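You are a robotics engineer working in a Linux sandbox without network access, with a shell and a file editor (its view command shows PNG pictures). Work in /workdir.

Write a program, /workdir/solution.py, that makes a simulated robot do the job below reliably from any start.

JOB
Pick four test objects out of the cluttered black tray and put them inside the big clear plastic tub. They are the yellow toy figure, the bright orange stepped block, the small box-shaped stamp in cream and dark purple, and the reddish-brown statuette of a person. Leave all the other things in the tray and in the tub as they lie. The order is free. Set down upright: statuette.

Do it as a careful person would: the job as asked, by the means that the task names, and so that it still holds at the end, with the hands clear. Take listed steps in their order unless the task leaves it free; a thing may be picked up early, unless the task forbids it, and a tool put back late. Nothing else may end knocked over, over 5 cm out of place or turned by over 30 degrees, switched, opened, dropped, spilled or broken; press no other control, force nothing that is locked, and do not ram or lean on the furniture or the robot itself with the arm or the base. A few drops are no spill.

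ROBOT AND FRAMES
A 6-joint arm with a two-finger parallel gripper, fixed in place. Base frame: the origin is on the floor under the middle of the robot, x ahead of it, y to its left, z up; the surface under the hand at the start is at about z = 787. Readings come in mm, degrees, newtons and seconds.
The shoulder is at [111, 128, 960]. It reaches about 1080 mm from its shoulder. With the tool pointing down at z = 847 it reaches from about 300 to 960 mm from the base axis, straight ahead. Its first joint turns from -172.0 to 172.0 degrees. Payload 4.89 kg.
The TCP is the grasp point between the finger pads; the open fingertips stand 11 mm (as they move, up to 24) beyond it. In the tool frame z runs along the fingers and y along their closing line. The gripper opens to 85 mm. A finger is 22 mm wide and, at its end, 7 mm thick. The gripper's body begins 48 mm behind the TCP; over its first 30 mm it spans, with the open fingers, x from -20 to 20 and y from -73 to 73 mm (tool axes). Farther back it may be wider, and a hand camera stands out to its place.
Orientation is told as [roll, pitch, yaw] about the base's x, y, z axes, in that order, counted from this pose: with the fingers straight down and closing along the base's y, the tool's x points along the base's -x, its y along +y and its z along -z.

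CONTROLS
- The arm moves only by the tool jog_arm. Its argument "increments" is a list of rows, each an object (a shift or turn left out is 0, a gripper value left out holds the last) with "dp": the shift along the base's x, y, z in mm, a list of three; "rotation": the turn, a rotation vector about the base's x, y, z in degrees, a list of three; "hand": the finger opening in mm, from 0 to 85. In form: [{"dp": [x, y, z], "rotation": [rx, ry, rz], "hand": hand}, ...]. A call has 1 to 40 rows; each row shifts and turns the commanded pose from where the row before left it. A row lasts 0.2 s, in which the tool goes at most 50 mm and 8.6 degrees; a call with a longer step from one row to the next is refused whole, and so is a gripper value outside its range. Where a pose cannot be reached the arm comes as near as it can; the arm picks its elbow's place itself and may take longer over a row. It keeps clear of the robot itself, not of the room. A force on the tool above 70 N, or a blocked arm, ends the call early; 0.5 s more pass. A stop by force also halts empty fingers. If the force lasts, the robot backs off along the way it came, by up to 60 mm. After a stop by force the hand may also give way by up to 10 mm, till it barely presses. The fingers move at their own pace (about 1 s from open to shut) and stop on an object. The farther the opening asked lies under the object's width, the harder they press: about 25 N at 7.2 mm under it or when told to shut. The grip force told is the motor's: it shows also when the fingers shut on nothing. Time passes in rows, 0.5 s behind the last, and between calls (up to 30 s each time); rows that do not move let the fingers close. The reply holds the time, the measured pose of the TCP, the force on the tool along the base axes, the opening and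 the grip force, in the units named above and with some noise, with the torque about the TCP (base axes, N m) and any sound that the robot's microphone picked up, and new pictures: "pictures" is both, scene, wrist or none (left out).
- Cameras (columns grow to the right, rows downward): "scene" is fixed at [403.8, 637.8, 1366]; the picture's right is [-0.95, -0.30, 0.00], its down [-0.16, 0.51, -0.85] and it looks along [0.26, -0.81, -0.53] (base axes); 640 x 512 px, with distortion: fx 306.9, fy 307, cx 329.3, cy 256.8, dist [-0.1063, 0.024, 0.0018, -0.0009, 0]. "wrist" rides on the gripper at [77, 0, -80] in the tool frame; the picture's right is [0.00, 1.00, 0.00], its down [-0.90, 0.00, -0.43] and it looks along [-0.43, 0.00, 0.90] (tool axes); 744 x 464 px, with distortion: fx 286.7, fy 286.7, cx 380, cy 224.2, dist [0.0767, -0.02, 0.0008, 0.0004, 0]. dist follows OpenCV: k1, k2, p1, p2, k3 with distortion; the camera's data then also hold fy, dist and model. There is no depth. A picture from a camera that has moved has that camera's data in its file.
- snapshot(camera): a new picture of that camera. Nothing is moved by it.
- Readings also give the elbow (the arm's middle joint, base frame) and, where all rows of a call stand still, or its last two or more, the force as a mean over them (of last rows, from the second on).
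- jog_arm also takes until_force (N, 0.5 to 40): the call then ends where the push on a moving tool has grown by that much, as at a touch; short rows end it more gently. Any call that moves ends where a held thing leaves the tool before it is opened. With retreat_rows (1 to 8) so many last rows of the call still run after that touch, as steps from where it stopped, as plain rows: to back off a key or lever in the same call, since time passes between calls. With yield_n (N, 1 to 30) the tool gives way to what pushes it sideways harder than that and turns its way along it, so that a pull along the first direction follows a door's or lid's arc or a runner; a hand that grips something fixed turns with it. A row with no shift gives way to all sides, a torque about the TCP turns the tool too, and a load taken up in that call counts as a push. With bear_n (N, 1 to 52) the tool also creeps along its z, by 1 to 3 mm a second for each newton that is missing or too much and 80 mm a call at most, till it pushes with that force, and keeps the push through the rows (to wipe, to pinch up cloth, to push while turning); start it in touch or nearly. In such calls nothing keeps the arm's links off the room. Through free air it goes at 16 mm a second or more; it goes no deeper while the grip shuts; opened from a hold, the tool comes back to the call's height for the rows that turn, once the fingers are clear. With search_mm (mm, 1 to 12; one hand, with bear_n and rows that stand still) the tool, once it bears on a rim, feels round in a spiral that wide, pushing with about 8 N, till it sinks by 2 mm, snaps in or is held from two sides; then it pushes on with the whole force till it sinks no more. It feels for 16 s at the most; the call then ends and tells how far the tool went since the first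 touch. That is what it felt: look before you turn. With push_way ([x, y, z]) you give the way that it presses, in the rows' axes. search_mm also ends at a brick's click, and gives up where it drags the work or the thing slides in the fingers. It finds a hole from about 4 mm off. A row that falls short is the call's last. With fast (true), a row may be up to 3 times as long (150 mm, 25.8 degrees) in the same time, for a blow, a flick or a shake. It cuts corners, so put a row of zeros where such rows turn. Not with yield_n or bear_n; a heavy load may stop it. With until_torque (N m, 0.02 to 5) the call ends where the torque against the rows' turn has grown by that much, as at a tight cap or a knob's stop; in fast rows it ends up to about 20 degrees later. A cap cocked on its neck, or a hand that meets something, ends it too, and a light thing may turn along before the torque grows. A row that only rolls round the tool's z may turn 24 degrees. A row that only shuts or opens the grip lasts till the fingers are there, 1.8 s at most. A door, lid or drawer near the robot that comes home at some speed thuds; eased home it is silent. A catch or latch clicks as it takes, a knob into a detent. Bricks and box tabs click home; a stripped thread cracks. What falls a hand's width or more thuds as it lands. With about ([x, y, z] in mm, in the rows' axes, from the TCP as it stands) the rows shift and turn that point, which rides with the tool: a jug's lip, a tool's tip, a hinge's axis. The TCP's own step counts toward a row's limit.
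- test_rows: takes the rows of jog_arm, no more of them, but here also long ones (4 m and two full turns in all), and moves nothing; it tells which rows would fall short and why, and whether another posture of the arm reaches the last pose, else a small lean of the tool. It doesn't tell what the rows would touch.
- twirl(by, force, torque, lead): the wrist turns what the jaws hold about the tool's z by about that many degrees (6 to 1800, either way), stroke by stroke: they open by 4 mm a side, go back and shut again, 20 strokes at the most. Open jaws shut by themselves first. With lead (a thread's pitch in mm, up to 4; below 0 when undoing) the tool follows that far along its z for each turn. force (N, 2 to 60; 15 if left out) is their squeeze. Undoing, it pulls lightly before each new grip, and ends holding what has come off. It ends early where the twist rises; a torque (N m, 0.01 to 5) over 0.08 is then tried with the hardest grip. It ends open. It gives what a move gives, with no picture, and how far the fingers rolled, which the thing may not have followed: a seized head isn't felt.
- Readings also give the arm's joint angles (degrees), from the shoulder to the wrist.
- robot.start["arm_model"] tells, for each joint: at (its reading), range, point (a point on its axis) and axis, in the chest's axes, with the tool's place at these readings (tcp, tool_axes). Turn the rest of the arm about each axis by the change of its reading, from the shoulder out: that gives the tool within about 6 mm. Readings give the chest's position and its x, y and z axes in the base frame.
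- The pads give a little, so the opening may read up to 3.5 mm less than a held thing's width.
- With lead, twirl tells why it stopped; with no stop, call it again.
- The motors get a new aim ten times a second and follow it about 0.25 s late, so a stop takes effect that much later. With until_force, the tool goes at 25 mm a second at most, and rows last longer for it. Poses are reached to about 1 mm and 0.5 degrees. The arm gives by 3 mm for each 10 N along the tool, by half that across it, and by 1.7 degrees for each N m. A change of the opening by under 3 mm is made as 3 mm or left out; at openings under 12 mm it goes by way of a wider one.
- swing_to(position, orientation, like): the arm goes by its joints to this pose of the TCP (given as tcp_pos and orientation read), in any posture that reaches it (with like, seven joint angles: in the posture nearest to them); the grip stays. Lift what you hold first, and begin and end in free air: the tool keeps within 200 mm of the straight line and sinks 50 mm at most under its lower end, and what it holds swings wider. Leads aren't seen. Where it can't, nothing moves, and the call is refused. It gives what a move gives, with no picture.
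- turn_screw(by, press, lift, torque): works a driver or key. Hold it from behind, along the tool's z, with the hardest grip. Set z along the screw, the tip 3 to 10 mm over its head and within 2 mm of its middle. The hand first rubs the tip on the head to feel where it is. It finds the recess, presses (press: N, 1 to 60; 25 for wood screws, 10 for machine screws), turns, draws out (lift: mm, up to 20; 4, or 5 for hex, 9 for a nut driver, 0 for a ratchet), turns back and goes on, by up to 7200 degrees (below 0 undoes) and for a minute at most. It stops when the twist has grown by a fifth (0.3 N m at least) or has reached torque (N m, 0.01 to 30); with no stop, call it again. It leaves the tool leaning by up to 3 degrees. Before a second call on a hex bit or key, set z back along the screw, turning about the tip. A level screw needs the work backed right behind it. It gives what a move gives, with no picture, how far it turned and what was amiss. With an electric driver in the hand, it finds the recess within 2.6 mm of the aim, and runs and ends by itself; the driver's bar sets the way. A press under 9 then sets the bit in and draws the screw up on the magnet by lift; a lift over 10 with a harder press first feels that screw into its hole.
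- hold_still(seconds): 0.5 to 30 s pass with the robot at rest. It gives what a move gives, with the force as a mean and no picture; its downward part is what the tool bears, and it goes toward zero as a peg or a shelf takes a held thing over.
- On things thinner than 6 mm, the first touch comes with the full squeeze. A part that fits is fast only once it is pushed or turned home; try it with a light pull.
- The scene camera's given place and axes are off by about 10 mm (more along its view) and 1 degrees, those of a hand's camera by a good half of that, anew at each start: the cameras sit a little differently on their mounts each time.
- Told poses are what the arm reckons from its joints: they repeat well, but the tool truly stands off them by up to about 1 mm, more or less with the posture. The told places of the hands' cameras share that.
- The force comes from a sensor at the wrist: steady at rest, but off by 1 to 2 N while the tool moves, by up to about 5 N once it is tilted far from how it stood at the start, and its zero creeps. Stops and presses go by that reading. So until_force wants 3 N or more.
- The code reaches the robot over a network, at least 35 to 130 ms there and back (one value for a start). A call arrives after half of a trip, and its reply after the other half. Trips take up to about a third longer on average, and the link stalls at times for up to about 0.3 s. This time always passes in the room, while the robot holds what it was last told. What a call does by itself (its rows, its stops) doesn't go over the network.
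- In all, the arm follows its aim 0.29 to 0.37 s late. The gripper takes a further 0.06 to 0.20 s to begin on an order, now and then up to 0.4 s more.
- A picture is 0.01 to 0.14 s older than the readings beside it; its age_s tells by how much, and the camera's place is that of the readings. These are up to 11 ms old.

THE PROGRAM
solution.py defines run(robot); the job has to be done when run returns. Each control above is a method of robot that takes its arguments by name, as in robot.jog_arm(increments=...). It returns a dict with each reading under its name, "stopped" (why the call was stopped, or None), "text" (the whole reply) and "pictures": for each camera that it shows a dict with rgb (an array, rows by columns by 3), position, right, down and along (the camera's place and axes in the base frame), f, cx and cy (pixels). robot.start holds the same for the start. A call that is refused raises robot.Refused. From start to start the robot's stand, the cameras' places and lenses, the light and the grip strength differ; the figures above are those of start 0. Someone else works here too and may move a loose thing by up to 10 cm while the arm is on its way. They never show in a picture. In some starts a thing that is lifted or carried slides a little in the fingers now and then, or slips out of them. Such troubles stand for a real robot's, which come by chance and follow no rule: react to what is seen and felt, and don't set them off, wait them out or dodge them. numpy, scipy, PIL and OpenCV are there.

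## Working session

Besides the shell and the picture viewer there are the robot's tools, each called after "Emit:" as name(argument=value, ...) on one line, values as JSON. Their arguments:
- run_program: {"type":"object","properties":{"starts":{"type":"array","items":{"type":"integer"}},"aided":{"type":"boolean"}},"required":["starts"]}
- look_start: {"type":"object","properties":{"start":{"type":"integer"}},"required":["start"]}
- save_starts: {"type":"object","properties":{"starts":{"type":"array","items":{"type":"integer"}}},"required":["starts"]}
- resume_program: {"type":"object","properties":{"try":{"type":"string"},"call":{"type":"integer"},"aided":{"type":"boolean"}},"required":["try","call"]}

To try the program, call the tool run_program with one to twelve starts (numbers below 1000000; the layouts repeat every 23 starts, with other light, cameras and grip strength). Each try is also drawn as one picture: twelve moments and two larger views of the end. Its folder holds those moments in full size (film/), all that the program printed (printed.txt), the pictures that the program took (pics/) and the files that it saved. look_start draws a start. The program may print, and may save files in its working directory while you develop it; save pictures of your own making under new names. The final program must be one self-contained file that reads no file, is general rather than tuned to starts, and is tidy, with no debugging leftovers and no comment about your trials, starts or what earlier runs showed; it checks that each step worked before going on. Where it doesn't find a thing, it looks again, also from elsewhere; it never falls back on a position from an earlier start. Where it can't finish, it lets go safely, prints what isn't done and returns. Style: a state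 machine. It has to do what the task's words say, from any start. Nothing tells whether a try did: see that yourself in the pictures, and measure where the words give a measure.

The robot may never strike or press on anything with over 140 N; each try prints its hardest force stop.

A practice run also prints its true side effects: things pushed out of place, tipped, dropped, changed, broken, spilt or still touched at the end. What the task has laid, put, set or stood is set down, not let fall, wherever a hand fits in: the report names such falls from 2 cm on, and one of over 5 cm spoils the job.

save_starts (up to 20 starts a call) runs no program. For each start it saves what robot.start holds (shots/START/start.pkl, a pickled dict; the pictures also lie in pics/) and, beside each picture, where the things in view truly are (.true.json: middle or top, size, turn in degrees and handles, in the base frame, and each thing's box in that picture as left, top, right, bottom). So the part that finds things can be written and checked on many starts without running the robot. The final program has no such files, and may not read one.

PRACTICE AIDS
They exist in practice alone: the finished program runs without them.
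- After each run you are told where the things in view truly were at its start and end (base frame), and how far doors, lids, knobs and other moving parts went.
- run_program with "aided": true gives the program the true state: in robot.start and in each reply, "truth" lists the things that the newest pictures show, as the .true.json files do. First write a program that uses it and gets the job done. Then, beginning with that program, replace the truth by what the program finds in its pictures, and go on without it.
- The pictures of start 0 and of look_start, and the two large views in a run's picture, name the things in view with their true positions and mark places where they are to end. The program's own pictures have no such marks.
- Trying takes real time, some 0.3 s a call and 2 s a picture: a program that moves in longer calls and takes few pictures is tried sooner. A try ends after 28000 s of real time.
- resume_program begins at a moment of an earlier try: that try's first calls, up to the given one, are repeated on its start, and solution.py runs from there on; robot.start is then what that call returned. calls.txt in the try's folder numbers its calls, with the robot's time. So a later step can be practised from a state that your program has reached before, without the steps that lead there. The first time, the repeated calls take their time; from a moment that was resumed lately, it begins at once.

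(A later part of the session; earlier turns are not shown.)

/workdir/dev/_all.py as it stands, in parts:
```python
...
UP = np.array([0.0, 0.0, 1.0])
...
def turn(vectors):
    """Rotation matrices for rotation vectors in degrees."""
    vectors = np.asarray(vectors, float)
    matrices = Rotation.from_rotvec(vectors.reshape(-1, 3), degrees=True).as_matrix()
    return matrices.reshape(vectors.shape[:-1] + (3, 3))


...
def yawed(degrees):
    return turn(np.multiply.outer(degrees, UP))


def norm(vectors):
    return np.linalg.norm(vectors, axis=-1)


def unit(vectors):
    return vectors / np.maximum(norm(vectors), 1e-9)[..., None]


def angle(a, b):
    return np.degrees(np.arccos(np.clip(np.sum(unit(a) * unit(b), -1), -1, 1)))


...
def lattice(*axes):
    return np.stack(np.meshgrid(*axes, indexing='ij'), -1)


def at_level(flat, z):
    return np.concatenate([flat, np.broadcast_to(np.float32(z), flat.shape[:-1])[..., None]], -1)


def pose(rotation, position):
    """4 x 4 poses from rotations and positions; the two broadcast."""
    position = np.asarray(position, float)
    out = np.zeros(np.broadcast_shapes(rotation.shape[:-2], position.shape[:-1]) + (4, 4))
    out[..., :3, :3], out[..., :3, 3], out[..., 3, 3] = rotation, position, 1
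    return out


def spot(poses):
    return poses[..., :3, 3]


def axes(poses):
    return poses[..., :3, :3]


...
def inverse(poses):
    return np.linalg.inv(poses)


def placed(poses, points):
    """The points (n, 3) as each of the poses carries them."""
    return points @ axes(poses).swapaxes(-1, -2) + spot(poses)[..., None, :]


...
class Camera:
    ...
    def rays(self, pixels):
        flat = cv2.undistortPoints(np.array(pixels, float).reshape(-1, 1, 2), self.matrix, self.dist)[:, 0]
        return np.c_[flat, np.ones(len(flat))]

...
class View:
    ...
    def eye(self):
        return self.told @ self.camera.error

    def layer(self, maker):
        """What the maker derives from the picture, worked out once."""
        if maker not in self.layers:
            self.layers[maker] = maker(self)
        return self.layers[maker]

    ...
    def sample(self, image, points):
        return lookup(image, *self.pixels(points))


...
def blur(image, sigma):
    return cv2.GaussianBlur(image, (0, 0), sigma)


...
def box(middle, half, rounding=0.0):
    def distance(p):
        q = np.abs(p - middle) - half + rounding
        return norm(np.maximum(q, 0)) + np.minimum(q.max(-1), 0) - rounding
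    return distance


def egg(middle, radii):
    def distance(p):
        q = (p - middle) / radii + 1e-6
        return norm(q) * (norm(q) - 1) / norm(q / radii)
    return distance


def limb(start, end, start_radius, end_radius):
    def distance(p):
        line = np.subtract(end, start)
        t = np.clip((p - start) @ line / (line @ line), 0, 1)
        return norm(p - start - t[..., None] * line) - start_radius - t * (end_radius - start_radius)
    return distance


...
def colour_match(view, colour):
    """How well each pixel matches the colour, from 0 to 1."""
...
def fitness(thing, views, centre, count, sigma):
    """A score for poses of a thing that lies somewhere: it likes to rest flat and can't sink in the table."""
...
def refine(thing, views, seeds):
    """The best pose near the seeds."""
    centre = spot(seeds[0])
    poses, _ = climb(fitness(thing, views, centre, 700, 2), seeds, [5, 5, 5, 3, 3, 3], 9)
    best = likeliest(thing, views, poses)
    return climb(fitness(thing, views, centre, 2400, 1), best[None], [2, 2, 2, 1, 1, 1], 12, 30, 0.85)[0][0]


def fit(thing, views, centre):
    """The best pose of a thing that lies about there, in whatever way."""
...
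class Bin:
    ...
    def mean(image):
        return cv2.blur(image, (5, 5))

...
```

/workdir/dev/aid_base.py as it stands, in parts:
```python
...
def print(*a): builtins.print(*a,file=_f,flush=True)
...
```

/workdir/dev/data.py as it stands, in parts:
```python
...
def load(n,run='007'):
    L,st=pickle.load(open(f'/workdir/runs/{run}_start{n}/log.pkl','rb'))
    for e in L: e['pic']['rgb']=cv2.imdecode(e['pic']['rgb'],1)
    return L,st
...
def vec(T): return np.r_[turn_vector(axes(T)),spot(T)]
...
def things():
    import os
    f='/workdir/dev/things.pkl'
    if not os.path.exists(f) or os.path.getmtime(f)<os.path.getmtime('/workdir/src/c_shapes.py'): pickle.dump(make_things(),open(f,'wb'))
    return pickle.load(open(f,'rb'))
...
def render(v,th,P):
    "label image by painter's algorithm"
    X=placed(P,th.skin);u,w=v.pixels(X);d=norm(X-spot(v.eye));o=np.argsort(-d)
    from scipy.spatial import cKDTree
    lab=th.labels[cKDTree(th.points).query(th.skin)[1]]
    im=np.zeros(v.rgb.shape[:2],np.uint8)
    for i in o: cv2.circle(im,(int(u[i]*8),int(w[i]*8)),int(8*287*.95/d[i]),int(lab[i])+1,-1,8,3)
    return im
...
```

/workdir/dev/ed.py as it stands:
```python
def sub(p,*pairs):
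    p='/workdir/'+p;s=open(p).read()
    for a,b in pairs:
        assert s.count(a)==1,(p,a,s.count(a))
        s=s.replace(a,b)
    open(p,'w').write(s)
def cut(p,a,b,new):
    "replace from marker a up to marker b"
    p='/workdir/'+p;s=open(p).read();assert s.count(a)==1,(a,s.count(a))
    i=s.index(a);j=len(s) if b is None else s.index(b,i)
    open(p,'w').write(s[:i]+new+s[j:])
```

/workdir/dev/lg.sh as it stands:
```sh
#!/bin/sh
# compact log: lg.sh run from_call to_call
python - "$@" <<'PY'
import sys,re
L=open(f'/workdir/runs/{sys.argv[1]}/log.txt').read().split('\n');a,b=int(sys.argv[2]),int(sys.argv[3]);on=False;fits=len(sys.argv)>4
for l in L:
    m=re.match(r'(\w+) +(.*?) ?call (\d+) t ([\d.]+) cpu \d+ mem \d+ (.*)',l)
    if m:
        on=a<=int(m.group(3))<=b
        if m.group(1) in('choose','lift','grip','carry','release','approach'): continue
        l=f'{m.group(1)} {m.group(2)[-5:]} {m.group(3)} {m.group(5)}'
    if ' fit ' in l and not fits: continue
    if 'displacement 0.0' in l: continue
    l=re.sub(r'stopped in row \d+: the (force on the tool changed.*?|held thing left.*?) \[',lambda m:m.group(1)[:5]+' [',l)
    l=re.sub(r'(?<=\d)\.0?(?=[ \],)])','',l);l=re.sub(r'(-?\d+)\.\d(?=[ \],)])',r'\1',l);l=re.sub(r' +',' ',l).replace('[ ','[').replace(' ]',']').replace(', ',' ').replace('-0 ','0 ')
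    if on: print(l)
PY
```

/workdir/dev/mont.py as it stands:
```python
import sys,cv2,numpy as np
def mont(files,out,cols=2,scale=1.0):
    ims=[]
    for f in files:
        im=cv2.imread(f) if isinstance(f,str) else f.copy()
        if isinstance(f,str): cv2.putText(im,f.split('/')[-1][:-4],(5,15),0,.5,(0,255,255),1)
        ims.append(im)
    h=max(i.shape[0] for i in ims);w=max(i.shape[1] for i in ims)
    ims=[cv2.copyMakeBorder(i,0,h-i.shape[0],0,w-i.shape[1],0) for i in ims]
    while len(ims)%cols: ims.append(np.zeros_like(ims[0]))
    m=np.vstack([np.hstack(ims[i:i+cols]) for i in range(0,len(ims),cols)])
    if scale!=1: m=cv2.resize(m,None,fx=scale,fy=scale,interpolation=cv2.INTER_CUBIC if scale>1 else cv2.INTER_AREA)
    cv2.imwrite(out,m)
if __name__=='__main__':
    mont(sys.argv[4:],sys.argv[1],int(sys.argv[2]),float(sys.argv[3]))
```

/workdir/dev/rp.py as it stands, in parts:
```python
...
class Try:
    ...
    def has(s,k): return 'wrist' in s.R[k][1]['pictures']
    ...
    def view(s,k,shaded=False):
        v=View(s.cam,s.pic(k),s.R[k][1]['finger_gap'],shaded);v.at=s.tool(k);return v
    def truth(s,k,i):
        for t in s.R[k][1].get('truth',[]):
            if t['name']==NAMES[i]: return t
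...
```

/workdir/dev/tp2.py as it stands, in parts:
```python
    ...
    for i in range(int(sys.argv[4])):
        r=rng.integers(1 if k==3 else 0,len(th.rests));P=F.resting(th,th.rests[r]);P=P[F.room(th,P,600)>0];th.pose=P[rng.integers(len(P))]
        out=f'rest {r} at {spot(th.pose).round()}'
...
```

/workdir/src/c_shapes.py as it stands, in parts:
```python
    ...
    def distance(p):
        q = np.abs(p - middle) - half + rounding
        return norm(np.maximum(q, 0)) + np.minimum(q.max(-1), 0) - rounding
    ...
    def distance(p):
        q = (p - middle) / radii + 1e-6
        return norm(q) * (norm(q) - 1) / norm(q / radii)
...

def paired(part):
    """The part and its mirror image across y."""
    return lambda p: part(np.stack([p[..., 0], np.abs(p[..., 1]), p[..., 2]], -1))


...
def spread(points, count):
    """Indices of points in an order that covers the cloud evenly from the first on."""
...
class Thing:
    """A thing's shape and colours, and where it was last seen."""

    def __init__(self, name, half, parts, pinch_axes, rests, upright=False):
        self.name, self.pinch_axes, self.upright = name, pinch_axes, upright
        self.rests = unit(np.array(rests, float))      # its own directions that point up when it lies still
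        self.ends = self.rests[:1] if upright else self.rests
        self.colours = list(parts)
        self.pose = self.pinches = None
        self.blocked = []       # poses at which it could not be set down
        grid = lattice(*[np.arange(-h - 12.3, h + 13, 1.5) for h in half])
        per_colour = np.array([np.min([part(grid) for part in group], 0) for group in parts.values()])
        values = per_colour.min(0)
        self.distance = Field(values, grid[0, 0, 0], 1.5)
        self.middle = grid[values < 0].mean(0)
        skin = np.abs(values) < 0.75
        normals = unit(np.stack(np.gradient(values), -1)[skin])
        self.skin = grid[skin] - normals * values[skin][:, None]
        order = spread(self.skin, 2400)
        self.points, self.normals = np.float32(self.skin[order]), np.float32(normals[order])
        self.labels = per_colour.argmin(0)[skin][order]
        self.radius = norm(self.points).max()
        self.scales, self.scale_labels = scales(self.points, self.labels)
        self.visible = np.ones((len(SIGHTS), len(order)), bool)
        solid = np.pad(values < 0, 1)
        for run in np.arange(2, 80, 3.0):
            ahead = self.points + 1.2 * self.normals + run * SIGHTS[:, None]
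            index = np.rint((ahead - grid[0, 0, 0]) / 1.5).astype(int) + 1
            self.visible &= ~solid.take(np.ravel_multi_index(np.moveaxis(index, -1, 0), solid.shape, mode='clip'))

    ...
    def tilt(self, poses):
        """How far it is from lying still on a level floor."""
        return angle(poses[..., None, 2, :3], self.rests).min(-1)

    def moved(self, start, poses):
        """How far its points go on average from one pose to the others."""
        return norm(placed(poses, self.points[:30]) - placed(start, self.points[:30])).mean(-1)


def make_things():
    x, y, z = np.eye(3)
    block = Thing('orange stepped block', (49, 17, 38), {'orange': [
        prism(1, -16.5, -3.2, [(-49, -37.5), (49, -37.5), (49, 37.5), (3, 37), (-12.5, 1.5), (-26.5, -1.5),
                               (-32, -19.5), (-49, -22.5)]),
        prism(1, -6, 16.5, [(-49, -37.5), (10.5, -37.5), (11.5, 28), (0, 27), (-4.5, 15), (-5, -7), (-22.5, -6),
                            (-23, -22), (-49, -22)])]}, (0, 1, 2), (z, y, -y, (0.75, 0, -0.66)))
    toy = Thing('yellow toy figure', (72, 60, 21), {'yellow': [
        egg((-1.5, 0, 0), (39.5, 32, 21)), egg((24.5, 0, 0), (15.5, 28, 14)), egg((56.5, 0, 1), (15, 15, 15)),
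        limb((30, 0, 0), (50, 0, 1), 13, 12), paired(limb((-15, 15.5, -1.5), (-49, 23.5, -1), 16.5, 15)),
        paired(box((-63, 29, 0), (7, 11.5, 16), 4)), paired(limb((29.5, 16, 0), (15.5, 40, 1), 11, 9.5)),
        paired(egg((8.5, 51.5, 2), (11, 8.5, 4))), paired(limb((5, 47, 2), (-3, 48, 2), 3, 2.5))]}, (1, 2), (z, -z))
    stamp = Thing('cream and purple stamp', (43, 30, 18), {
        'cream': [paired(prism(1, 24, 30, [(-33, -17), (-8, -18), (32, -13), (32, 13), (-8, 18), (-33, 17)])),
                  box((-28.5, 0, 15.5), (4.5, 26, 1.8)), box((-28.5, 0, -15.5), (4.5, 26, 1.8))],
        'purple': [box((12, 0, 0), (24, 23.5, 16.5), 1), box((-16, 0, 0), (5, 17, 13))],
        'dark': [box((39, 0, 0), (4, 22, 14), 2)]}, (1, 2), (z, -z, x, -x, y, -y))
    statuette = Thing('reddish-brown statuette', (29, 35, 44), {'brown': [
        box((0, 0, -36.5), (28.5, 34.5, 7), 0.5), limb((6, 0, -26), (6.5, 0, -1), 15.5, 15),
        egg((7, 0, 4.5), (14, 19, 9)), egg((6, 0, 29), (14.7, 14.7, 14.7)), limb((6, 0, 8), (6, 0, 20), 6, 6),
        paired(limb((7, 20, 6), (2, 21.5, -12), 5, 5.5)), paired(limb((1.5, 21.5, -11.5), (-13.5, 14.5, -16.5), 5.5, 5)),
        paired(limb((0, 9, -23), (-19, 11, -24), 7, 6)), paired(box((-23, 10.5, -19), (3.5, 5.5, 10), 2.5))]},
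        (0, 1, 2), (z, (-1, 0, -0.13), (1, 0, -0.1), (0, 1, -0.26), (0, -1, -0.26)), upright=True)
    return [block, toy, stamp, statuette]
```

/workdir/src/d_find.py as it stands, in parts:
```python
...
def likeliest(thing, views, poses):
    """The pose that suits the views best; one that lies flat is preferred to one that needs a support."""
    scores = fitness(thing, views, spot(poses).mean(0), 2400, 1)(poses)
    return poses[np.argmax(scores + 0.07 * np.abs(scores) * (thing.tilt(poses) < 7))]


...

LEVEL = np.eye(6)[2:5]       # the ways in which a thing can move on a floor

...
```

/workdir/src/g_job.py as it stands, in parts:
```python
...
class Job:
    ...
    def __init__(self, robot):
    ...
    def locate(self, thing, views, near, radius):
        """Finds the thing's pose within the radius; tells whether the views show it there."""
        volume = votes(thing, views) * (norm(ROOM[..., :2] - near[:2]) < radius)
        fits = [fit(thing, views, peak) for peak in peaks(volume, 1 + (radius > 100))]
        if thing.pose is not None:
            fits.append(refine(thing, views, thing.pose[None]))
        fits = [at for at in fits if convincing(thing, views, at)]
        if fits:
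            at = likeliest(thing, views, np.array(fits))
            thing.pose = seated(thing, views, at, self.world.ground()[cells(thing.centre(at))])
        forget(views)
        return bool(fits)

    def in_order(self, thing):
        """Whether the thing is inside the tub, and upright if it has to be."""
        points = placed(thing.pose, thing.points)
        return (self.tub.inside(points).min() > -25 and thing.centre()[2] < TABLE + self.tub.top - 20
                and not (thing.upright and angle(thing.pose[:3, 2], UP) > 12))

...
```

View /workdir/dev/t.png

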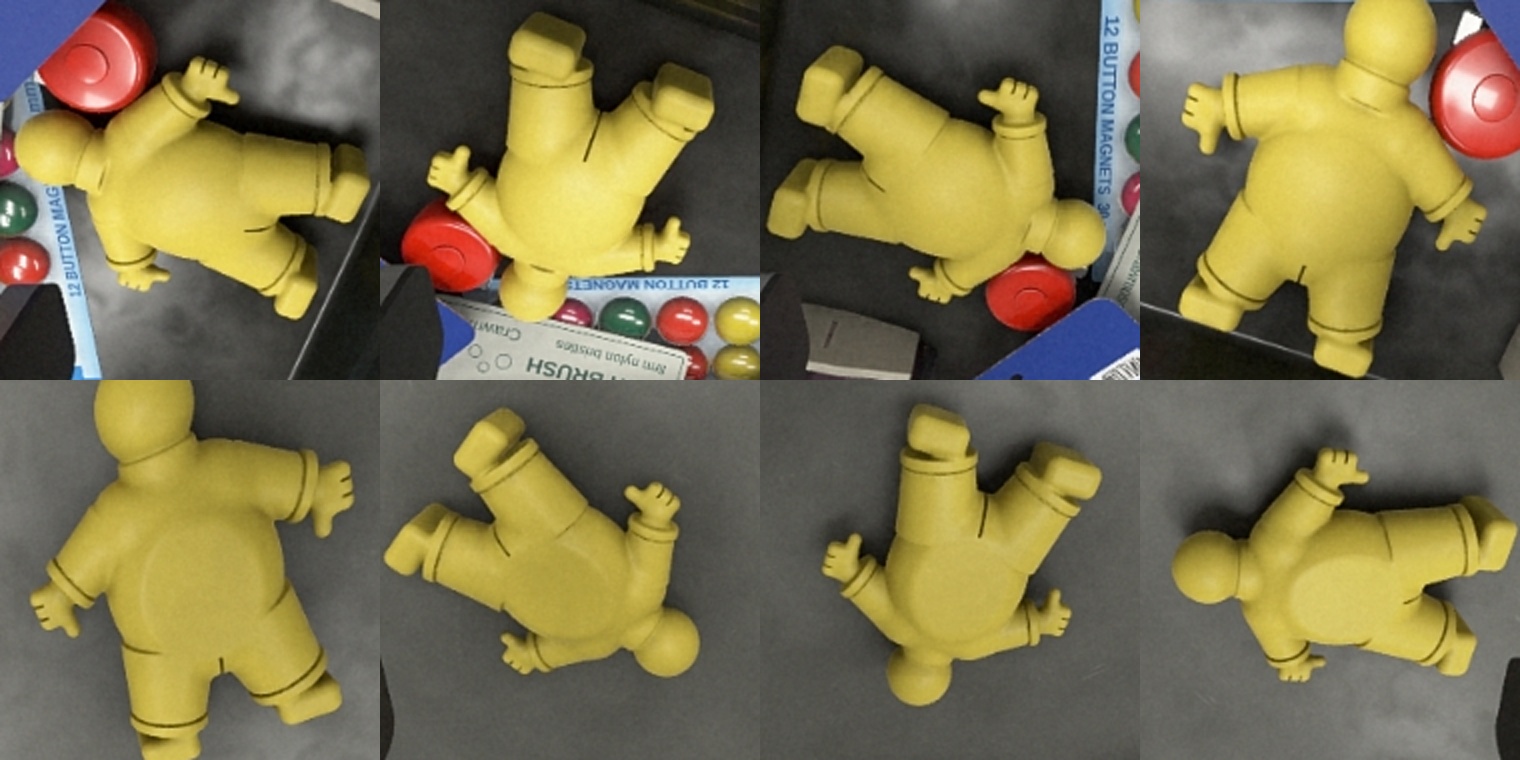

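```bash
cd /workdir/dev && for r in 010_start4 011_start4 011_start7 011_start8 011_start9 011_start10 011_start11 011_start12; do echo == $r; ./lg.sh $r 0 999 | grep -B1 "located True oy" | grep -v "^--" | paste - - | sed 's/gap 85//; s/located True oy figure//' | awk '{print}' | cut -c1-130 | grep -v "stamp\|block\|uette"; done
```

```text
== 010_start4
inspect igure 53 [696 -318 992 0 0 80] .2	  [717 85 824 -179 4 -0] true ([718 86 824] -93 0)
inspect igure 65 [695 86 968 0 0 -3] gap 0.0	  [660 98 848 1 28 1] true ([662 100 847] -89 31)
inspect igure 79 [503 -152 972 -2 25 -2] gap 0.0	  [382 -173 808 -179 -17 0] true ([382 -173 808] -79 0)
inspect igure 83 [489 -227 968 0 0 50] .2	  [382 -173 808 -179 -17 0] true ([382 -173 808] -79 0)
inspect igure 96 [496 -457 1004 -1 0 -91] gap 0.0	  [481 -334 808 1 180 -0] true ([480 -333 808] 90 0)
inspect igure 113 [477 -335 839 -2 -45 -2] gap 82.8	  [488 -332 808 -7 -179 0] true ([487 -332 808] 85 0)
inspect igure 126 [509 -334 1007 0 0 -5] gap 0.0	  [548 -364 839 -73 -52 132] true ([546 -364 838] 93 69)
inspect igure 130 [516 -410 968 0 0 70] .2	  [548 -364 839 -76 -52 130] true ([546 -364 838] 93 69)
inspect igure 139 [522 -404 882 34 -48 -17] .2	  [548 -364 840 -75 -52 131] true ([546 -364 838] 93 69)
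inspect igure 149 [523 -404 883 34 -48 -17] .2	  [548 -364 839 -75 -53 131] true ([546 -364 838] 93 69)
inspect igure 159 [522 -405 883 35 -48 -17] .2	  [547 -364 840 -76 -52 130] true ([546 -364 838] 93 69)
inspect igure 170 [522 -404 882 34 -49 -17] .2	  [547 -364 840 -75 -52 131] true ([546 -364 838] 93 69)
inspect igure 180 [523 -405 881 35 -49 -17] .2	  [548 -364 839 -75 -54 131] true ([546 -364 838] 93 69)
 THUD	  [467 -456 808 -172 52 -0] true ([467 -456 808] -123 0)
== 011_start4
inspect igure 35 [681 -545 968 0 0 80] .2	  [717 85 824 0 0 -2] true ([718 86 824] -93 0)
verify igure 53 [864 -480 861 -1 -15 -5] gap 82.8	  [897 -484 811 0 0 -5] true ([898 -484 811] -95 0)
== 011_start7
inspect igure 111 [824 -567 965 -12 -16 -210] .2	  [715 86 824 0 0 -2] true ([718 86 824] -93 0)
inspect igure 127 [631 21 966 0 0 -8] gap 0.0	  [698 58 824 0 0 1] true ([701 58 824] -89 0)
verify igure 144 [683 -473 857 1 0 -141] gap 83.2	  [667 -482 811 0 0 -141] true ([668 -485 811] 128 0)
== 011_start8
inspect igure 36 [762 -498 968 0 0 110] .3	  [717 136 824 0 0 -2] true ([718 136 824] -93 0)
inspect igure 49 [591 -298 1016 0 0 -111] gap 0.0	  [402 -238 808 -163 75 -0] true ([403 -240 808] 41 173)
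inspect igure 53 [633 -364 971 0 0 100] .3	  [404 -239 808 -163 74 -0] true ([403 -240 808] 41 173)
verify igure 77 [697 -421 858 10 -10 -137] gap 84.0	  [691 -428 811 66 -167 0] true ([689 -429 811] -46 174)
== 011_start9
inspect igure 38 [734 -264 969 0 0 70] gap 84.8	  [766 134 824 0 0 -3] true ([768 135 824] -93 0)
verify igure 55 [728 -408 857 1 0 -130] gap 83.7	  [714 -424 811 0 0 -129] true ([714 -424 812] 140 2)
== 011_start10
inspect igure 36 [687 -295 966 0 0 80] .1	  [717 86 824 0 0 -2] true ([718 86 824] -93 0)
verify igure 53 [687 -455 857 0 0 -130] .1	  [668 -476 811 0 0 -131] true ([667 -477 812] 139 1)
== 011_start11
inspect igure 56 [683 -251 966 0 0 80] .1	  [715 133 824 0 0 -2] true ([718 135 824] -93 0)
inspect igure 70 [517 -211 1015 0 -15 1] gap 0.0	  [309 -154 808 0 0 97] true ([310 -153 808] 7 0)
inspect igure 74 [575 -263 967 0 0 100] .1	  [308 -155 808 0 0 96] true ([310 -153 808] 7 0)
inspect igure 94 [365 -219 900 23 6 -65] gap 0.0	  [360 -189 808 0 0 74] true ([363 -187 808] -16 0)
inspect igure 101 [346 -238 857 29 -9 -106] .1	  [339 -92 808 0 0 80] true ([341 -90 808] -9 0)
inspect igure 106 [403 -249 967 0 0 100] .1	  [340 -92 808 0 0 80] true ([341 -90 808] -9 0)
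inspect igure 110 [328 -168 966 0 0 50] .1	  [340 -93 808 0 0 80] true ([341 -90 808] -9 0)
inspect igure 206 [691 -512 968 0 0 80] gap 84.7	  [340 -92 808 0 0 80] true ([341 -90 808] -9 0)
inspect igure 210 [334 -125 967 0 0 -140] gap 84.7	  [339 -92 808 0 0 80] true ([341 -90 808] -9 0)
== 011_start12
inspect igure 57 [684 -507 967 0 0 80] .0	  [717 86 824 0 0 -2] true ([718 85 824] -93 0)
inspect igure 71 [712 -456 990 -2 -14 -9] gap 0.0	  [688 -383 823 2 -13 23] true ([688 -384 824] -67 12)
inspect igure 75 [718 -549 967 0 0 -210] .0	  [688 -383 823 2 -13 23] true ([688 -384 824] -67 12)
inspect igure 122 [463 -491 859 -1 -49 -179] gap 76.0	  [487 -494 808 0 0 -179] true ([487 -495 808] 90 0)
inspect igure 137 [562 -539 1026 0 -15 -178] gap 0.0	  [579 -678 812 5 -8 75] true ([579 -679 808] 165 165)
inspect igure 141 [673 -587 967 0 0 100] .0	  [579 -679 808 0 0 74] true ([579 -679 808] 165 165)
verify igure 169 [829 -479 856 10 -27 -157] gap 83.1	  [836 -477 811 -36 176 -0] true ([835 -479 811] -66 173)
```

```bash
cd /workdir/dev && cat > fit2.py <<'E'
from rp import *
from scipy.optimize import least_squares
SETS=[('011_start4',36,39),('011_start8',37,40),('011_start11',71,78),('010_start4',80,87),('011_start12',123,126),('011_start8',50,57),('011_start8',78,81),('011_start12',138,145),('011_start12',170,173),('010_start4',127,134),('010_start4',66,69)]
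th=things()[1];out=[]
for name,a,b in SETS:
    T=Try(name);ks=[k for k in range(a,b+1) if T.has(k)];V=[T.view(k) for k in ks];t=[T.truth(k,1) for k in ks if T.truth(k,1)][-1]
    P=fit(th,V,np.array(t['centre'],float))
    if (angle(P[:3,2],UP)>90)!=(t['tilt']>90): P=P@pose(turn([180,0,0]),[0,0,0])
    O=[];D=[]
    for v in V:
        m=np.uint8(blur(np.float32(colour_match(v,'yellow')),.6)>.5);m=cv2.morphologyEx(m,cv2.MORPH_CLOSE,np.ones((3,3)))
        near=cv2.dilate(np.uint8(render(v,th,P)>0),np.ones((13,13)));m*=near
        big=cv2.resize(blur(np.float32(m),.7),None,fx=3,fy=3,interpolation=cv2.INTER_LINEAR)>.5
        cs=max(cv2.findContours(np.uint8(big),cv2.RETR_EXTERNAL,cv2.CHAIN_APPROX_NONE)[0],key=len)[::12,0];cs=(cs+.5)/3-.5
        free=cv2.erode(v.layer(uncovered),np.ones((7,7)),borderValue=0)
        cs=cs[free[cs[:,1].astype(int),cs[:,0].astype(int)]>0]
        D.append(unit(v.camera.rays(cs)@axes(v.eye).T));O.append(np.tile(spot(v.eye),(len(cs),1)))
    out.append((name,a,b,P,np.vstack(O),np.vstack(D),t));print(name,a,len(V),vec(P),angle(P[:3,2],UP),t['centre'],t['tilt'],len(out[-1][4]),flush=True)
pickle.dump(out,open('toyrays.pkl','wb'))
E
time python fit2.py
```

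```text
011_start4 36 4 [ -0.68  -0.26  -2.82 717.38  85.16 824.45] 0.7268362843608628 [718.0, 86.0, 824.0] 0 599
011_start8 37 4 [ -0.06  -0.5   -2.83 717.97 136.05 823.47] 0.5049526017075425 [718.0, 136.0, 824.0] 0 586
011_start11 71 8 [   1.53    0.09   96.9   308.85 -155.04  808.14] 1.3580414086417099 [310.0, -153.0, 808.0] 0 962
010_start4 80 8 [   0.11   -0.26   11.09  382.19 -173.67  807.65] 0.2825661926777249 [382.0, -173.0, 808.0] 0 1134
011_start12 123 3 [  -0.3    -0.39 -179.76  487.91 -493.59  809.  ] 0.30988187134567263 [487.0, -495.0, 808.0] 0 409
011_start8 50 8 [ 161.57  -73.24    6.64  403.86 -239.21  811.92] 175.04898612679696 [403.0, -240.0, 808.0] 173 1026
011_start8 78 3 [  65.29 -163.18   -3.79  691.39 -428.41  815.2 ] 175.12768195826192 [689.0, -429.0, 811.0] 174 436
011_start12 138 8 [-138.81 -106.49  -12.09  579.39 -678.91  811.93] 170.837487447595 [579.0, -679.0, 808.0] 165 1069
011_start12 170 3 [  36.06 -173.1     1.13  836.64 -477.97  814.83] 176.73638888266575 [835.0, -479.0, 811.0] 173 405
010_start4 127 8 [ -75.22  -53.15  131.49  548.38 -364.24  839.84] 68.86928971242544 [546.0, -364.0, 838.0] 69 907
010_start4 66 4 [  1.11  27.75   1.33 660.86  98.42 848.31] 27.771599807908647 [662.0, 100.0, 847.0] 31 578
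real	0m16.402s
user	0m17.332s
sys	0m0.200s
```

```bash
cd /workdir/dev && cat > fit3.py <<'E'
from data import *
from scipy.optimize import least_squares
S=pickle.load(open('toyrays.pkl','rb'))
def sd(kind,a,P):
    if kind=='box': return box(a[:3],a[3:6],a[6])(P)
    if kind=='tbox': return box(np.zeros(3),a[3:6],a[6])((P-a[:3])@yawed(a[7]))
    if kind=='egg': return egg(a[:3],a[3:6])(P)
    if kind=='limb': return limb(a[:3],a[3:6],a[6],a[7])(P)
    if kind=='rod':
        d=a[3:6]-a[:3];L=norm(d);t=(P-a[:3])@d/L;r=norm(P-a[:3]-t[...,None]*d/L)-a[6]-np.clip(t/L,0,1)*(a[7]-a[6]);w=np.maximum(-t,t-L)
        return np.hypot(np.maximum(r,0),np.maximum(w,0))+np.minimum(np.maximum(r,w),0)
parts=[('egg',[-1.5,0,0,39.5,32,25]),('egg',[24.5,0,0,15.5,28,14]),('egg',[56.5,0,1,15,15,15]),('limb',[30,0,0,50,0,1,13,12]),('rod',[-12,15.5,-1.5,-55,25,-1,16.5,15]),('tbox',[-63,29,1,7,11.5,16,4,-15]),('rod',[29.5,16,0,12,44,1,11,9.5]),('egg',[8.5,51.5,2,11,8.5,4]),('limb',[5,47,2,-3,48,2,3,2.5])]
x0=np.r_[np.concatenate([a for k,a in parts]),-21,np.zeros(6*len(S))];n=len(x0)-6*len(S)
def un(x):
    i=0;o=[]
    for k,a in parts:o.append((k,x[i:i+len(a)]));i+=len(a)
    return o
def msd(x,P):
    P=P.copy();P[...,1]=np.abs(P[...,1])
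    return np.maximum(np.min([sd(k,a,P) for k,a in un(x)],0),x[n-1]-P[...,2])
w=np.r_[np.full(n,.5),np.full(6*len(S),.02)];i=0
for k,a in parts:
    if a[1]==0:w[i+1]=30
    if k=='limb' and a[4]==0:w[i+4]=30
    i+=len(a)
w[n-1]=30
FL={0:803,1:803,2:787,3:787,4:787,5:787,6:790,7:787,8:790}
def poses(x): return [s[3]@pose(turn(q[:3]),q[3:]) for s,q in zip(S,x[n:].reshape(-1,6))]
x=x0.copy()
for it in range(7):
    X=[]
    for s,P in zip(S,poses(x)):
        O,D=s[4][::2],s[5][::2];ts=((spot(P)-O)*D).sum(1)[:,None]+np.arange(-75,75,1.);Q=O[:,None]+D[:,None]*ts[...,None]
        X.append(Q[np.arange(len(Q)),msd(x,placed(inverse(P),Q)).argmin(1)])
    def res(x):
        Ps=poses(x)
        return np.r_[msd(x,np.vstack([placed(inverse(P),q) for P,q in zip(Ps,X)])),(x-x0)*w,np.concatenate([np.r_[P[2,:2]*57*5,3*(P[2,3]-FL[k]-21)] for k,P in enumerate(Ps[:5])]),np.mean([x[n+6*k+3:n+6*k+5] for k in range(5)],0)*10]
    r=least_squares(res,x,loss='soft_l1',f_scale=.6,max_nfev=4);x=r.x
    N=sum(map(len,X));print(np.percentile(np.abs(r.fun[:N]),[50,90]),flush=True)
for k,a in un(x):print('  ',k,[float(q) for q in np.round(a*2)/2])
G=lattice(np.arange(-75,75,.7),np.arange(-65,65,1.),np.arange(-25,30,.5));G=G[np.abs(msd(x,G)+.2)<.25];print(G.min(0),G.max(0))
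for k,(s,P) in enumerate(zip(S,poses(x))):
    Q=placed(P,G);print(s[0],s[1],'up',P[2,:3].round(3),round(angle(P[:3,2],UP),1),spot(P),s[6]['centre'],s[6]['tilt'],'low',Q[:,2].min().round(1),FL.get(k),G[Q[:,2].argmin()])
pickle.dump((un(x),poses(x)),open('toyfit.pkl','wb'))
E
time python fit3.py
```

```text
[0.52 1.55]
[0.43 1.25]
[0.41 1.22]
[0.41 1.21]
[0.41 1.22]
[0.41 1.21]
[0.41 1.22]
   egg [-3.0, 0.0, -1.0, 40.0, 33.5, 23.5]
   egg [27.0, 0.0, 0.5, 16.5, 28.0, 15.0]
   egg [55.5, 0.0, 1.0, 16.5, 16.0, 16.0]
   limb [30.0, 0.0, 0.5, 50.0, -0.0, 2.5, 14.5, 12.5]
   rod [-12.5, 14.0, -2.0, -56.0, 25.5, -3.5, 18.5, 16.0]
   tbox [-63.0, 29.0, -1.5, 7.5, 12.0, 17.5, 5.0, 0.0]
   rod [28.5, 12.5, -0.0, 12.5, 45.0, 0.5, 13.5, 11.0]
   egg [8.5, 53.0, 0.5, 9.5, 8.0, 7.0]
   limb [5.0, 47.0, -0.5, -3.0, 49.0, 0.5, 2.5, 3.5]
[-70.1 -60.  -21. ] [72. 60. 22.]
011_start4 36 up [-0.01 -0.01  1.  ] 0.6 [717.39  84.96 824.12] [718.0, 86.0, 824.0] 0 low 802.9 803 [ 14.6  10.  -21. ]
011_start8 37 up [-0. -0.  1.] 0.1 [718.02 135.87 823.61] [718.0, 136.0, 824.0] 0 low 802.6 803 [ 17.4   5.  -21. ]
011_start11 71 up [0. 0. 1.] 0.2 [ 308.51 -155.07  808.03] [310.0, -153.0, 808.0] 0 low 787.0 787 [-22.5  -6.  -21. ]
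010_start4 80 up [0. 0. 1.] 0.3 [ 382.15 -173.78  807.53] [382.0, -173.0, 808.0] 0 low 786.4 787 [-23.2  -4.  -21. ]
011_start12 123 up [0. 0. 1.] 0.0 [ 487.96 -493.9   808.12] [487.0, -495.0, 808.0] 0 low 787.1 787 [-19. -11. -21.]
011_start8 50 up [ 0.12 -0.   -0.99] 173.3 [ 403.66 -239.3   810.15] [403.0, -240.0, 808.0] 173 low 786.6 787 [-65.9  36.   16. ]
011_start8 78 up [ 0.07  0.1  -0.99] 173.2 [ 691.31 -428.92  812.41] [689.0, -429.0, 811.0] 174 low 788.5 790 [-65.9 -36.   16. ]
011_start12 138 up [ 0.25  0.03 -0.97] 165.3 [ 579.44 -679.15  810.35] [579.0, -679.0, 808.0] 165 low 777.1 787 [-65.9 -36.   16. ]
011_start12 170 up [ 0.11  0.03 -0.99] 173.7 [ 836.44 -478.12  813.59] [835.0, -479.0, 811.0] 173 low 789.7 790 [-65.9 -36.   16. ]
010_start4 127 up [-0.63 -0.69  0.35] 69.4 [ 548.57 -364.82  838.31] [546.0, -364.0, 838.0] 69 low 787.4 None [65.7 11.  -5. ]
010_start4 66 up [-0.49  0.01  0.87] 29.6 [661.13  98.56 847.89] [662.0, 100.0, 847.0] 31 low 805.5 None [ 62.9  -1.  -13. ]
real	0m22.235s
user	0m26.315s
sys	0m1.072s
```

```bash
cd /workdir/dev && cat > t.py <<'E'
from rp import *
S=pickle.load(open('toyrays.pkl','rb'));parts,Ps=pickle.load(open('toyfit.pkl','rb'))
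g=lattice(np.arange(-75,75,.5),np.arange(-62,62,.5));rows=[]
for s,P in list(zip(S,Ps))[:9]:
    T=Try(s[0]);ks=[k for k in range(s[1],s[2]+1) if T.has(k)][-4:];row=[]
    for k in (ks+ks)[:3]:
        v=T.view(k);im=v.sample(np.float32(v.rgb[...,:2].mean(2)),placed(P,at_level(g,21*np.sign(P[2,2])).reshape(-1,3)).reshape(300,-1,3))
        im=np.clip((im/np.median(im[120:180,100:150])-1)*400+140,0,255);row.append(np.uint8(im)[60:240,40:208])
    rows.append(np.vstack(row))
cv2.imwrite('t.png',np.hstack(rows))
E
python t.py
```

```text
(no output)
```

View /workdir/dev/t.png

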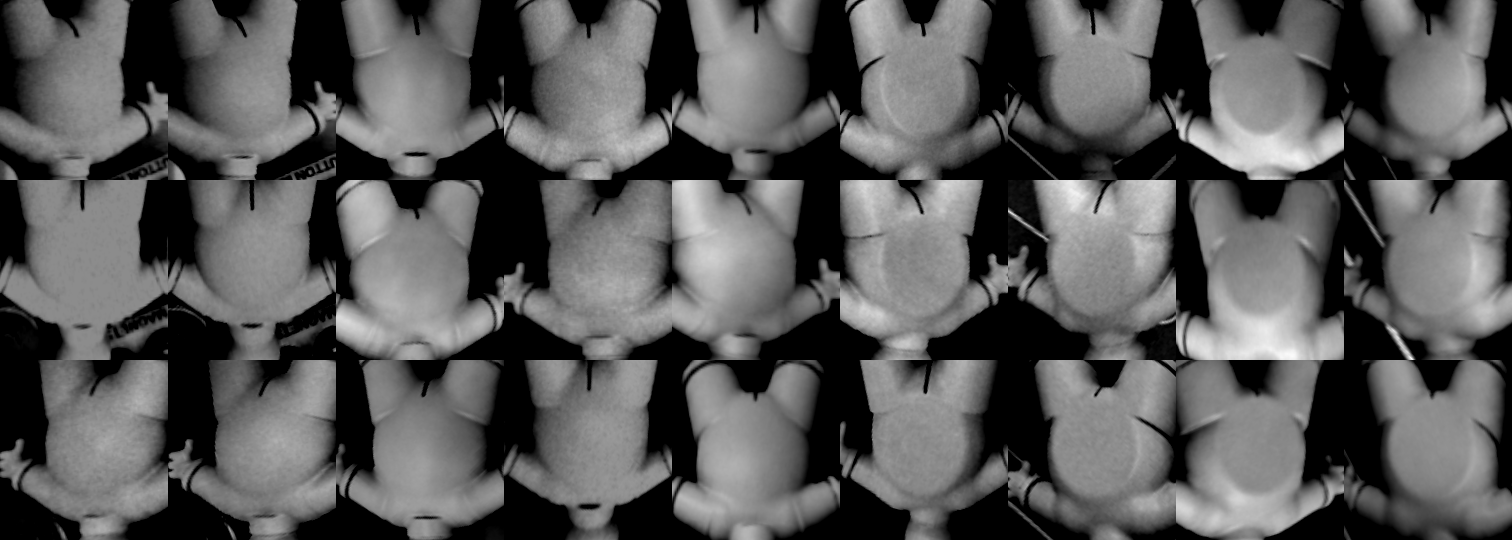

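```bash
cd /workdir/dev && cat > t.py <<'E'
from rp import *
S=pickle.load(open('toyrays.pkl','rb'));parts,Ps=pickle.load(open('toyfit.pkl','rb'))
r=np.arange(.3,1.4,.04);a=np.radians(np.arange(-120,121,3))
g=np.stack([-3+24*np.cos(a)[:,None]*r,20*np.sin(a)[:,None]*r],-1)
np.set_printoptions(precision=1,linewidth=250)
print((r[2:-2]*100).astype(int))
for s,P in list(zip(S,Ps)):
    T=Try(s[0]);ks=[k for k in range(s[1],s[2]+1) if T.has(k)][-4:];E=[];C=[]
    for k in ks:
        v=T.view(k);L=np.log(np.float32(v.rgb[...,:2].mean(2))+5);side=np.sign(placed(inverse(P),spot(v.eye)[None])[0,2])
        im=v.sample(L,placed(P,at_level(g,21*side).reshape(-1,3)).reshape(len(a),-1,3))
        E.append(np.abs(ndimage.gaussian_filter(im,(6,1.3),order=(0,2),mode='nearest')).mean(0))
        c=v.sample(L,placed(P,at_level(lattice(np.arange(30,50,.5),np.arange(-3,3.1,1)),14*side).reshape(-1,3)).reshape(40,-1,3)).mean(1)
        C.append((ndimage.grey_closing(c,9)-c).max())
    print(s[6]['tilt'],(np.mean(E,0)[2:-2]*1e4).astype(int),(np.array(C)*100).astype(int))
E
python t.py
```

```text
[ 37  41  45  49  53  57  61  65  69  73  77  81  85  89  93  97 101 105 109 113 117 121 125 129]
0 [12 13 17 17 12 10 11 13 13 11 12 18 33 63 91 80 28 75 92 65 40 35 40 40] [10 23 15  9]
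0 [ 17  19  15  12  12  11   9  10  13  16  19  26  52 101 113  34 100 115  64  38  45  38  45  44] [21 37 12 11]
0 [ 12  14  13  13  12  11   9   8   9  10  11  11  12  13  14  14  16  24  50  97 138 125 126 116] [52 10 35 59]
0 [17 16 15 13 12 12 12 12 12 11 12 16 21 30 51 78 78 25 73 98 79 47 41 49] [11 15 49 24]
0 [10 12 14 13 12 12 12 11 10 11 13 16 20 30 45 54 35 39 68 60 37 26 28 28] [24 14  2]
173 [  9  11  14  16  12   8   6   9  11  11   9  12  20  33  51  62  71  84  91  73  84 113  97  59] [17  2  2 11]
174 [10  8 11 14 14 13  9  6  8 10 14 18 28 46 64 71 63 48 53 69 80 68 54 41] [ 7  3 16]
165 [  9  10  10  10  11  10   8   8   8  10   8   8  15  26  30  32  41  55  75  80  61  75 105  77] [16 10 14 13]
173 [ 8  8  8  9 11 11 10 10  9  8 11 19 31 42 53 55 41 23 36 48 52 44 36 28] [3 4 8]
69 [40 35 36 44 53 56 54 49 44 42 46 46 44 43 39 29 39 52 49 39 41 57 67 47] [ 2 15 17  0]
31 [ 13  16  15  14  13  11  11  14  17  25  37  47  56  78 108 114  85 112 155 151 158 135 125 147] [20 18  3 14]
```

```bash
cd /workdir/dev && python - <<'E'
from ed import *
cut('src/c_shapes.py',"    toy = Thing(","    stamp = Thing(","""    toy = Thing('yellow toy figure', (72, 60, 23), {'yellow': [
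        cut(egg((-3, 0, -2.2), (40, 33, 24.7)), -21), egg((27, 0, 0.5), (16, 27.5, 14.5)), egg((56, 0, 1), (16, 15.5, 15.5)),
        limb((30, 0, 0.5), (50, 0, 2), 14, 12), paired(limb((-14, 14.5, -2), (-46, 23, -3), 18, 15.7)),
        paired(box((-63, 29, -1.5), (7, 11.5, 17.5), 4.5)), paired(limb((28.5, 13, 0), (15.5, 39, 0.5), 13, 10.5)),
        paired(egg((8.5, 52.5, 0.5), (10, 8, 6))), paired(limb((5, 47, 0), (-3, 49, 0.5), 2.5, 3))]},
        (1, 2), (z, (0.11, 0, -1), x))
""")
sub('src/c_shapes.py',("def paired(part):",'''def cut(part, level):
    """The part without what lies under this level."""
    return lambda p: np.maximum(part(p), level - p[..., 2])


def paired(part):'''))
E
cat > t.py <<'E'
from rp import *
S=pickle.load(open('toyrays.pkl','rb'));th=things()[1]
def mottle(thing, views, at, R=34):
    total=0;n=0
    pts=thing.skin[(norm(thing.skin[:,:2]-(-3,0))<R)]
    nor=unit(np.stack([thing.distance(pts+.7*e)-thing.distance(pts-.7*e) for e in np.eye(3)],1))
    for v in views:
        sight=unit(placed(inverse(at),spot(v.eye)[None])-pts)
        use=(np.sum(sight*nor,1)>.6)&(np.abs(nor[:,2])>.6)
        L=np.log(v.sample(v.layer(hsv)[2],placed(at,pts[use]))+5)
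        N=nor[use];A=np.c_[np.ones(len(N)),N,N[:,0]*N[:,1],N[:,0]**2,pts[use,:2]]
        r=L-A@np.linalg.lstsq(A,L,rcond=None)[0];total+=np.log(np.abs(r).mean())
    return total/len(views)
for s in S:
    T=Try(s[0]);ks=[k for k in range(s[1],s[2]+1) if T.has(k)][-4:];V=[T.view(k) for k in ks]
    P=[refine(th,V,(s[3]@pose(turn([a,0,0]),[0,0,0]))[None]) for a in (0,180)]
    f=fitness(th,V,spot(P[0]),2400,1)(np.array(P))
    print(s[6]['tilt'],[round(angle(p[:3,2],UP),1) for p in P],th.tilt(np.array(P)),'score',f[0]/f[1],'mottle',[np.round(mottle(th,V,P[1],R)-mottle(th,V,P[0],R),2) for R in (28,31,34)],spot(P[0]))
E
python t.py
```

```text
0 [np.float64(0.3), np.float64(176.0)] [0.32 2.28] score 1.011964903673495 mottle [np.float64(0.57), np.float64(0.31), np.float64(0.3)] [717.23  85.02 824.75]
0 [np.float64(0.2), np.float64(175.3)] [0.15 1.67] score 1.013835281338329 mottle [np.float64(0.85), np.float64(0.45), np.float64(0.41)] [717.89 136.12 823.84]
0 [np.float64(0.1), np.float64(175.7)] [0.08 2.07] score 1.0113993991553591 mottle [np.float64(0.49), np.float64(0.26), np.float64(0.33)] [ 308.51 -155.42  809.15]
0 [np.float64(0.6), np.float64(175.6)] [0.55 1.96] score 1.0159944346258523 mottle [np.float64(0.49), np.float64(0.31), np.float64(0.34)] [ 381.8  -173.82  808.4 ]
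0 [np.float64(0.1), np.float64(176.3)] [0.06 2.59] score 1.0159358793041062 mottle [np.float64(0.75), np.float64(0.5), np.float64(0.52)] [ 488.05 -493.65  809.23]
173 [np.float64(173.6), np.float64(2.9)] [0.15 2.93] score 1.0020134107511223 mottle [np.float64(0.32), np.float64(0.43), np.float64(0.4)] [ 403.54 -239.26  810.61]
174 [np.float64(173.4), np.float64(4.4)] [4.82 4.36] score 0.9984760674334141 mottle [np.float64(0.14), np.float64(0.36), np.float64(0.45)] [ 691.3  -428.53  813.59]
165 [np.float64(170.0), np.float64(7.8)] [3.73 7.84] score 0.9893464430087567 mottle [np.float64(0.02), np.float64(0.21), np.float64(0.32)] [ 579.63 -679.09  812.13]
173 [np.float64(173.6), np.float64(2.9)] [0.19 2.94] score 0.9955878607691993 mottle [np.float64(0.09), np.float64(0.28), np.float64(0.32)] [ 836.49 -477.91  814.02]Traceback (most recent call last):
  File "/workdir/dev/t.py", line 18, in <module>
    print(s[6]['tilt'],[round(angle(p[:3,2],UP),1) for p in P],th.tilt(np.array(P)),'score',f[0]/f[1],'mottle',[np.round(mottle(th,V,P[1],R)-mottle(th,V,P[0],R),2) for R in (28,31,34)],spot(P[0]))
                                                                                                                                             ~~~~~~^^^^^^^^^^^^^
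  File "/workdir/dev/t.py", line 10, in mottle
    L=np.log(v.sample(v.layer(hsv)[2],placed(at,pts[use]))+5)
             ~~~~~~~~^^^^^^^^^^^^^^^^^^^^^^^^^^^^^^^^^^^^^
  File "/workdir/dev/_all.py", line 329, in sample
    return lookup(image, *self.pixels(points))
  File "/workdir/dev/_all.py", line 334, in lookup
    flat = [np.float32(a).reshape(-1, a.shape[-1]) for a in (columns, rows)]
            ~~~~~~~~~~~~~~~~~~~~~^^^^^^^^^^^^^^^^^
ValueError: cannot reshape array of size 0 into shape (0)
```

```bash
cd /workdir/dev && python - <<'E'
from ed import *
sub('src/c_shapes.py',
("""    def __init__(self, name, half, parts, pinch_axes, rests, upright=False):
        self.name, self.pinch_axes, self.upright = name, pinch_axes, upright
        self.rests = unit(np.array(rests, float))      # its own directions that point up when it lies still
        self.ends = self.rests[:1] if upright else self.rests
""","""    def __init__(self, name, half, parts, pinch_axes, ends, other_rests, upright=False, belly=0):
        self.name, self.pinch_axes, self.upright = name, pinch_axes, upright
        self.rests = unit(np.array(ends + other_rests, float))     # its directions that point up when it lies still
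        self.ends = self.rests[:len(ends)]                         # those of them that it may be left with
"""),
("""        order = spread(self.skin, 2400)
""","""        telling = (norm(self.skin[:, :2]) < belly) & (np.abs(normals[:, 2]) > 0.6)
        self.belly = self.skin[telling], normals[telling]          # where its front differs from its back
        order = spread(self.skin, 2400)
"""),
("(0, 1, 2), (z, y, -y, (0.75, 0, -0.66)))","(0, 1, 2), [z, y, -y], [(0.75, 0, -0.66)])"),
("(1, 2), (z, (0.11, 0, -1), x))","(1, 2), [z], [(0.11, 0, -1), x], belly=34)"),
("(1, 2), (z, -z, x, -x, y, -y))","(1, 2), [z, -z, x, y, -y], [-x])"),
("(0, 1, 2), (z, (-1, 0, -0.13), (1, 0, -0.1), (0, 1, -0.26), (0, -1, -0.26)), upright=True)","(0, 1, 2), [z], [(-1, 0, -0.13), (1, 0, -0.1), (0, 1, -0.26), (0, -1, -0.26)], upright=True)"))
sub('src/d_find.py',("LEVEL = np.eye(6)[2:5]",'''def mottle(thing, view, at):
    """How badly the shading on the thing's belly suits its form at this pose; NaN if too little of it shows."""
    points, normals = thing.belly
    facing = np.sum(unit(placed(inverse(at), spot(view.eye)[None]) - points) * normals, 1)
    own = view.sample(colour_match(view, thing.colours[0]) * view.layer(uncovered), placed(at, points))
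    used = (facing > 0.5) & (own > 0.5)
    if used.sum() < 300:
        return np.nan
    points, normals = points[used], normals[used]
    shades = np.log(view.sample(view.layer(hsv)[2], placed(at, points)) + 5)
    terms = np.c_[np.ones(len(points)), points[:, :2], normals, normals[:, :1] * normals[:, :2]]
    return np.log(np.abs(shades - terms @ np.linalg.lstsq(terms, shades, rcond=None)[0]).mean() + 1e-4)


def sided(thing, views, at):
    """A thing with a belly has the same outline face up and face down: its shading tells which it is."""
    if not len(thing.belly[0]):
        return at
    twins = np.array([at, refine(thing, views, (at @ pose(turn([180, 0, 0]), np.zeros(3)))[None])])
    contrasts = [mottle(thing, view, twins[0]) - mottle(thing, view, twins[1]) for view in views]
    known = [0, 0] if thing.pose is None else thing.moved(thing.pose, twins) < 15
    return twins[int(np.nansum(contrasts) + 0.4 * known[1] > 0.4 * known[0])]


LEVEL = np.eye(6)[2:5]'''))
sub('src/g_job.py',("at = likeliest(thing, views, np.array(fits))","at = sided(thing, views, likeliest(thing, views, np.array(fits)))"),
("""        \"\"\"Whether the thing is inside the tub, and upright if it has to be.\"\"\"""","""        \"\"\"Whether the thing is inside the tub, with a proper side up.\"\"\""""),
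("and not (thing.upright and angle(thing.pose[:3, 2], UP) > 12))","and angle(thing.pose[2, :3], thing.ends).min() < (12 if thing.upright else 40))"))
E
cat > t.py <<'E'
from rp import *
S=pickle.load(open('toyrays.pkl','rb'));th=things()[1]
for s in S:
    T=Try(s[0]);ks=[k for k in range(s[1],s[2]+1) if T.has(k)][-4:];V=[T.view(k) for k in ks]
    P=[refine(th,V,(s[3]@pose(turn([a,0,0]),[0,0,0]))[None]) for a in (0,180)]
    print(s[6]['tilt'],np.array([mottle(th,v,P[1])-mottle(th,v,P[0]) for v in V]))
E
python t.py; cat > tp3.py <<'E'
from tp2 import *
E
sed -i 's/r=rng.integers(1 if k==3 else 0,len(th.rests))/r=int(os.environ.get("R",rng.integers(1 if k==3 else 0,len(th.rests))))/' tp2.py; rm tp3.py; R=1 timeout 500 python tp2.py 010_start3 1 table 5
```

```text
0 [ 0.34 -0.11  0.72  0.44]
0 [0.47 0.06 0.73 0.5 ]
0 [0.4  0.17 0.44 0.16]
0 [0.24 0.48 0.21 0.4 ]
0 [0.31 0.64 0.56]
173 [0.14 0.04 0.6  0.39]
174 [0.43 0.09 0.35]
165 [0.56 0.45 0.37 0.24]
173 [0.17 0.11 0.27]
69 [nan nan 0.2 nan]
31 [0.47 0.45 0.39 0.63]
rest 1 at [560. 136. 810.] | g11 d71 lean 6>6 b9 table up 174 3s | g11 d71 lean 6>6 b10 table up 174 3s | g11 d71 lean 6>6 b10 table up 174 3s | g11 d71 lean 6>6 b10 table up 174 3s
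rest 1 at [ 568. -232.  810.] NONE (0 grasps)
rest 1 at [488.  16. 810.] | g11 d71 lean 6>6 b10 table up 174 3s | g11 d71 lean 6>6 b10 table up 174 3s | g11 d71 lean 6>6 b10 table up 174 3s | g11 d71 lean 6>6 b10 table up 174 3s
rest 1 at [ 504. -248.  810.] | g11 d71 lean 6>6 b10 table up 174 3s | g11 d71 lean 6>6 b10 table up 174 3s | g11 d71 lean 6>6 b10 table up 174 3s | g11 d71 lean 6>6 b10 table up 174 3s
rest 1 at [ 576. -320.  810.] | g-11 d30 lean 24>24 b-14 table up 174 3s | g3 d30 lean 6>6 b2 table up 174 3s | g11 d71 lean 6>6 b10 table up 174 3s | g11 d71 lean 6>6 b10 table up 174 3s
```

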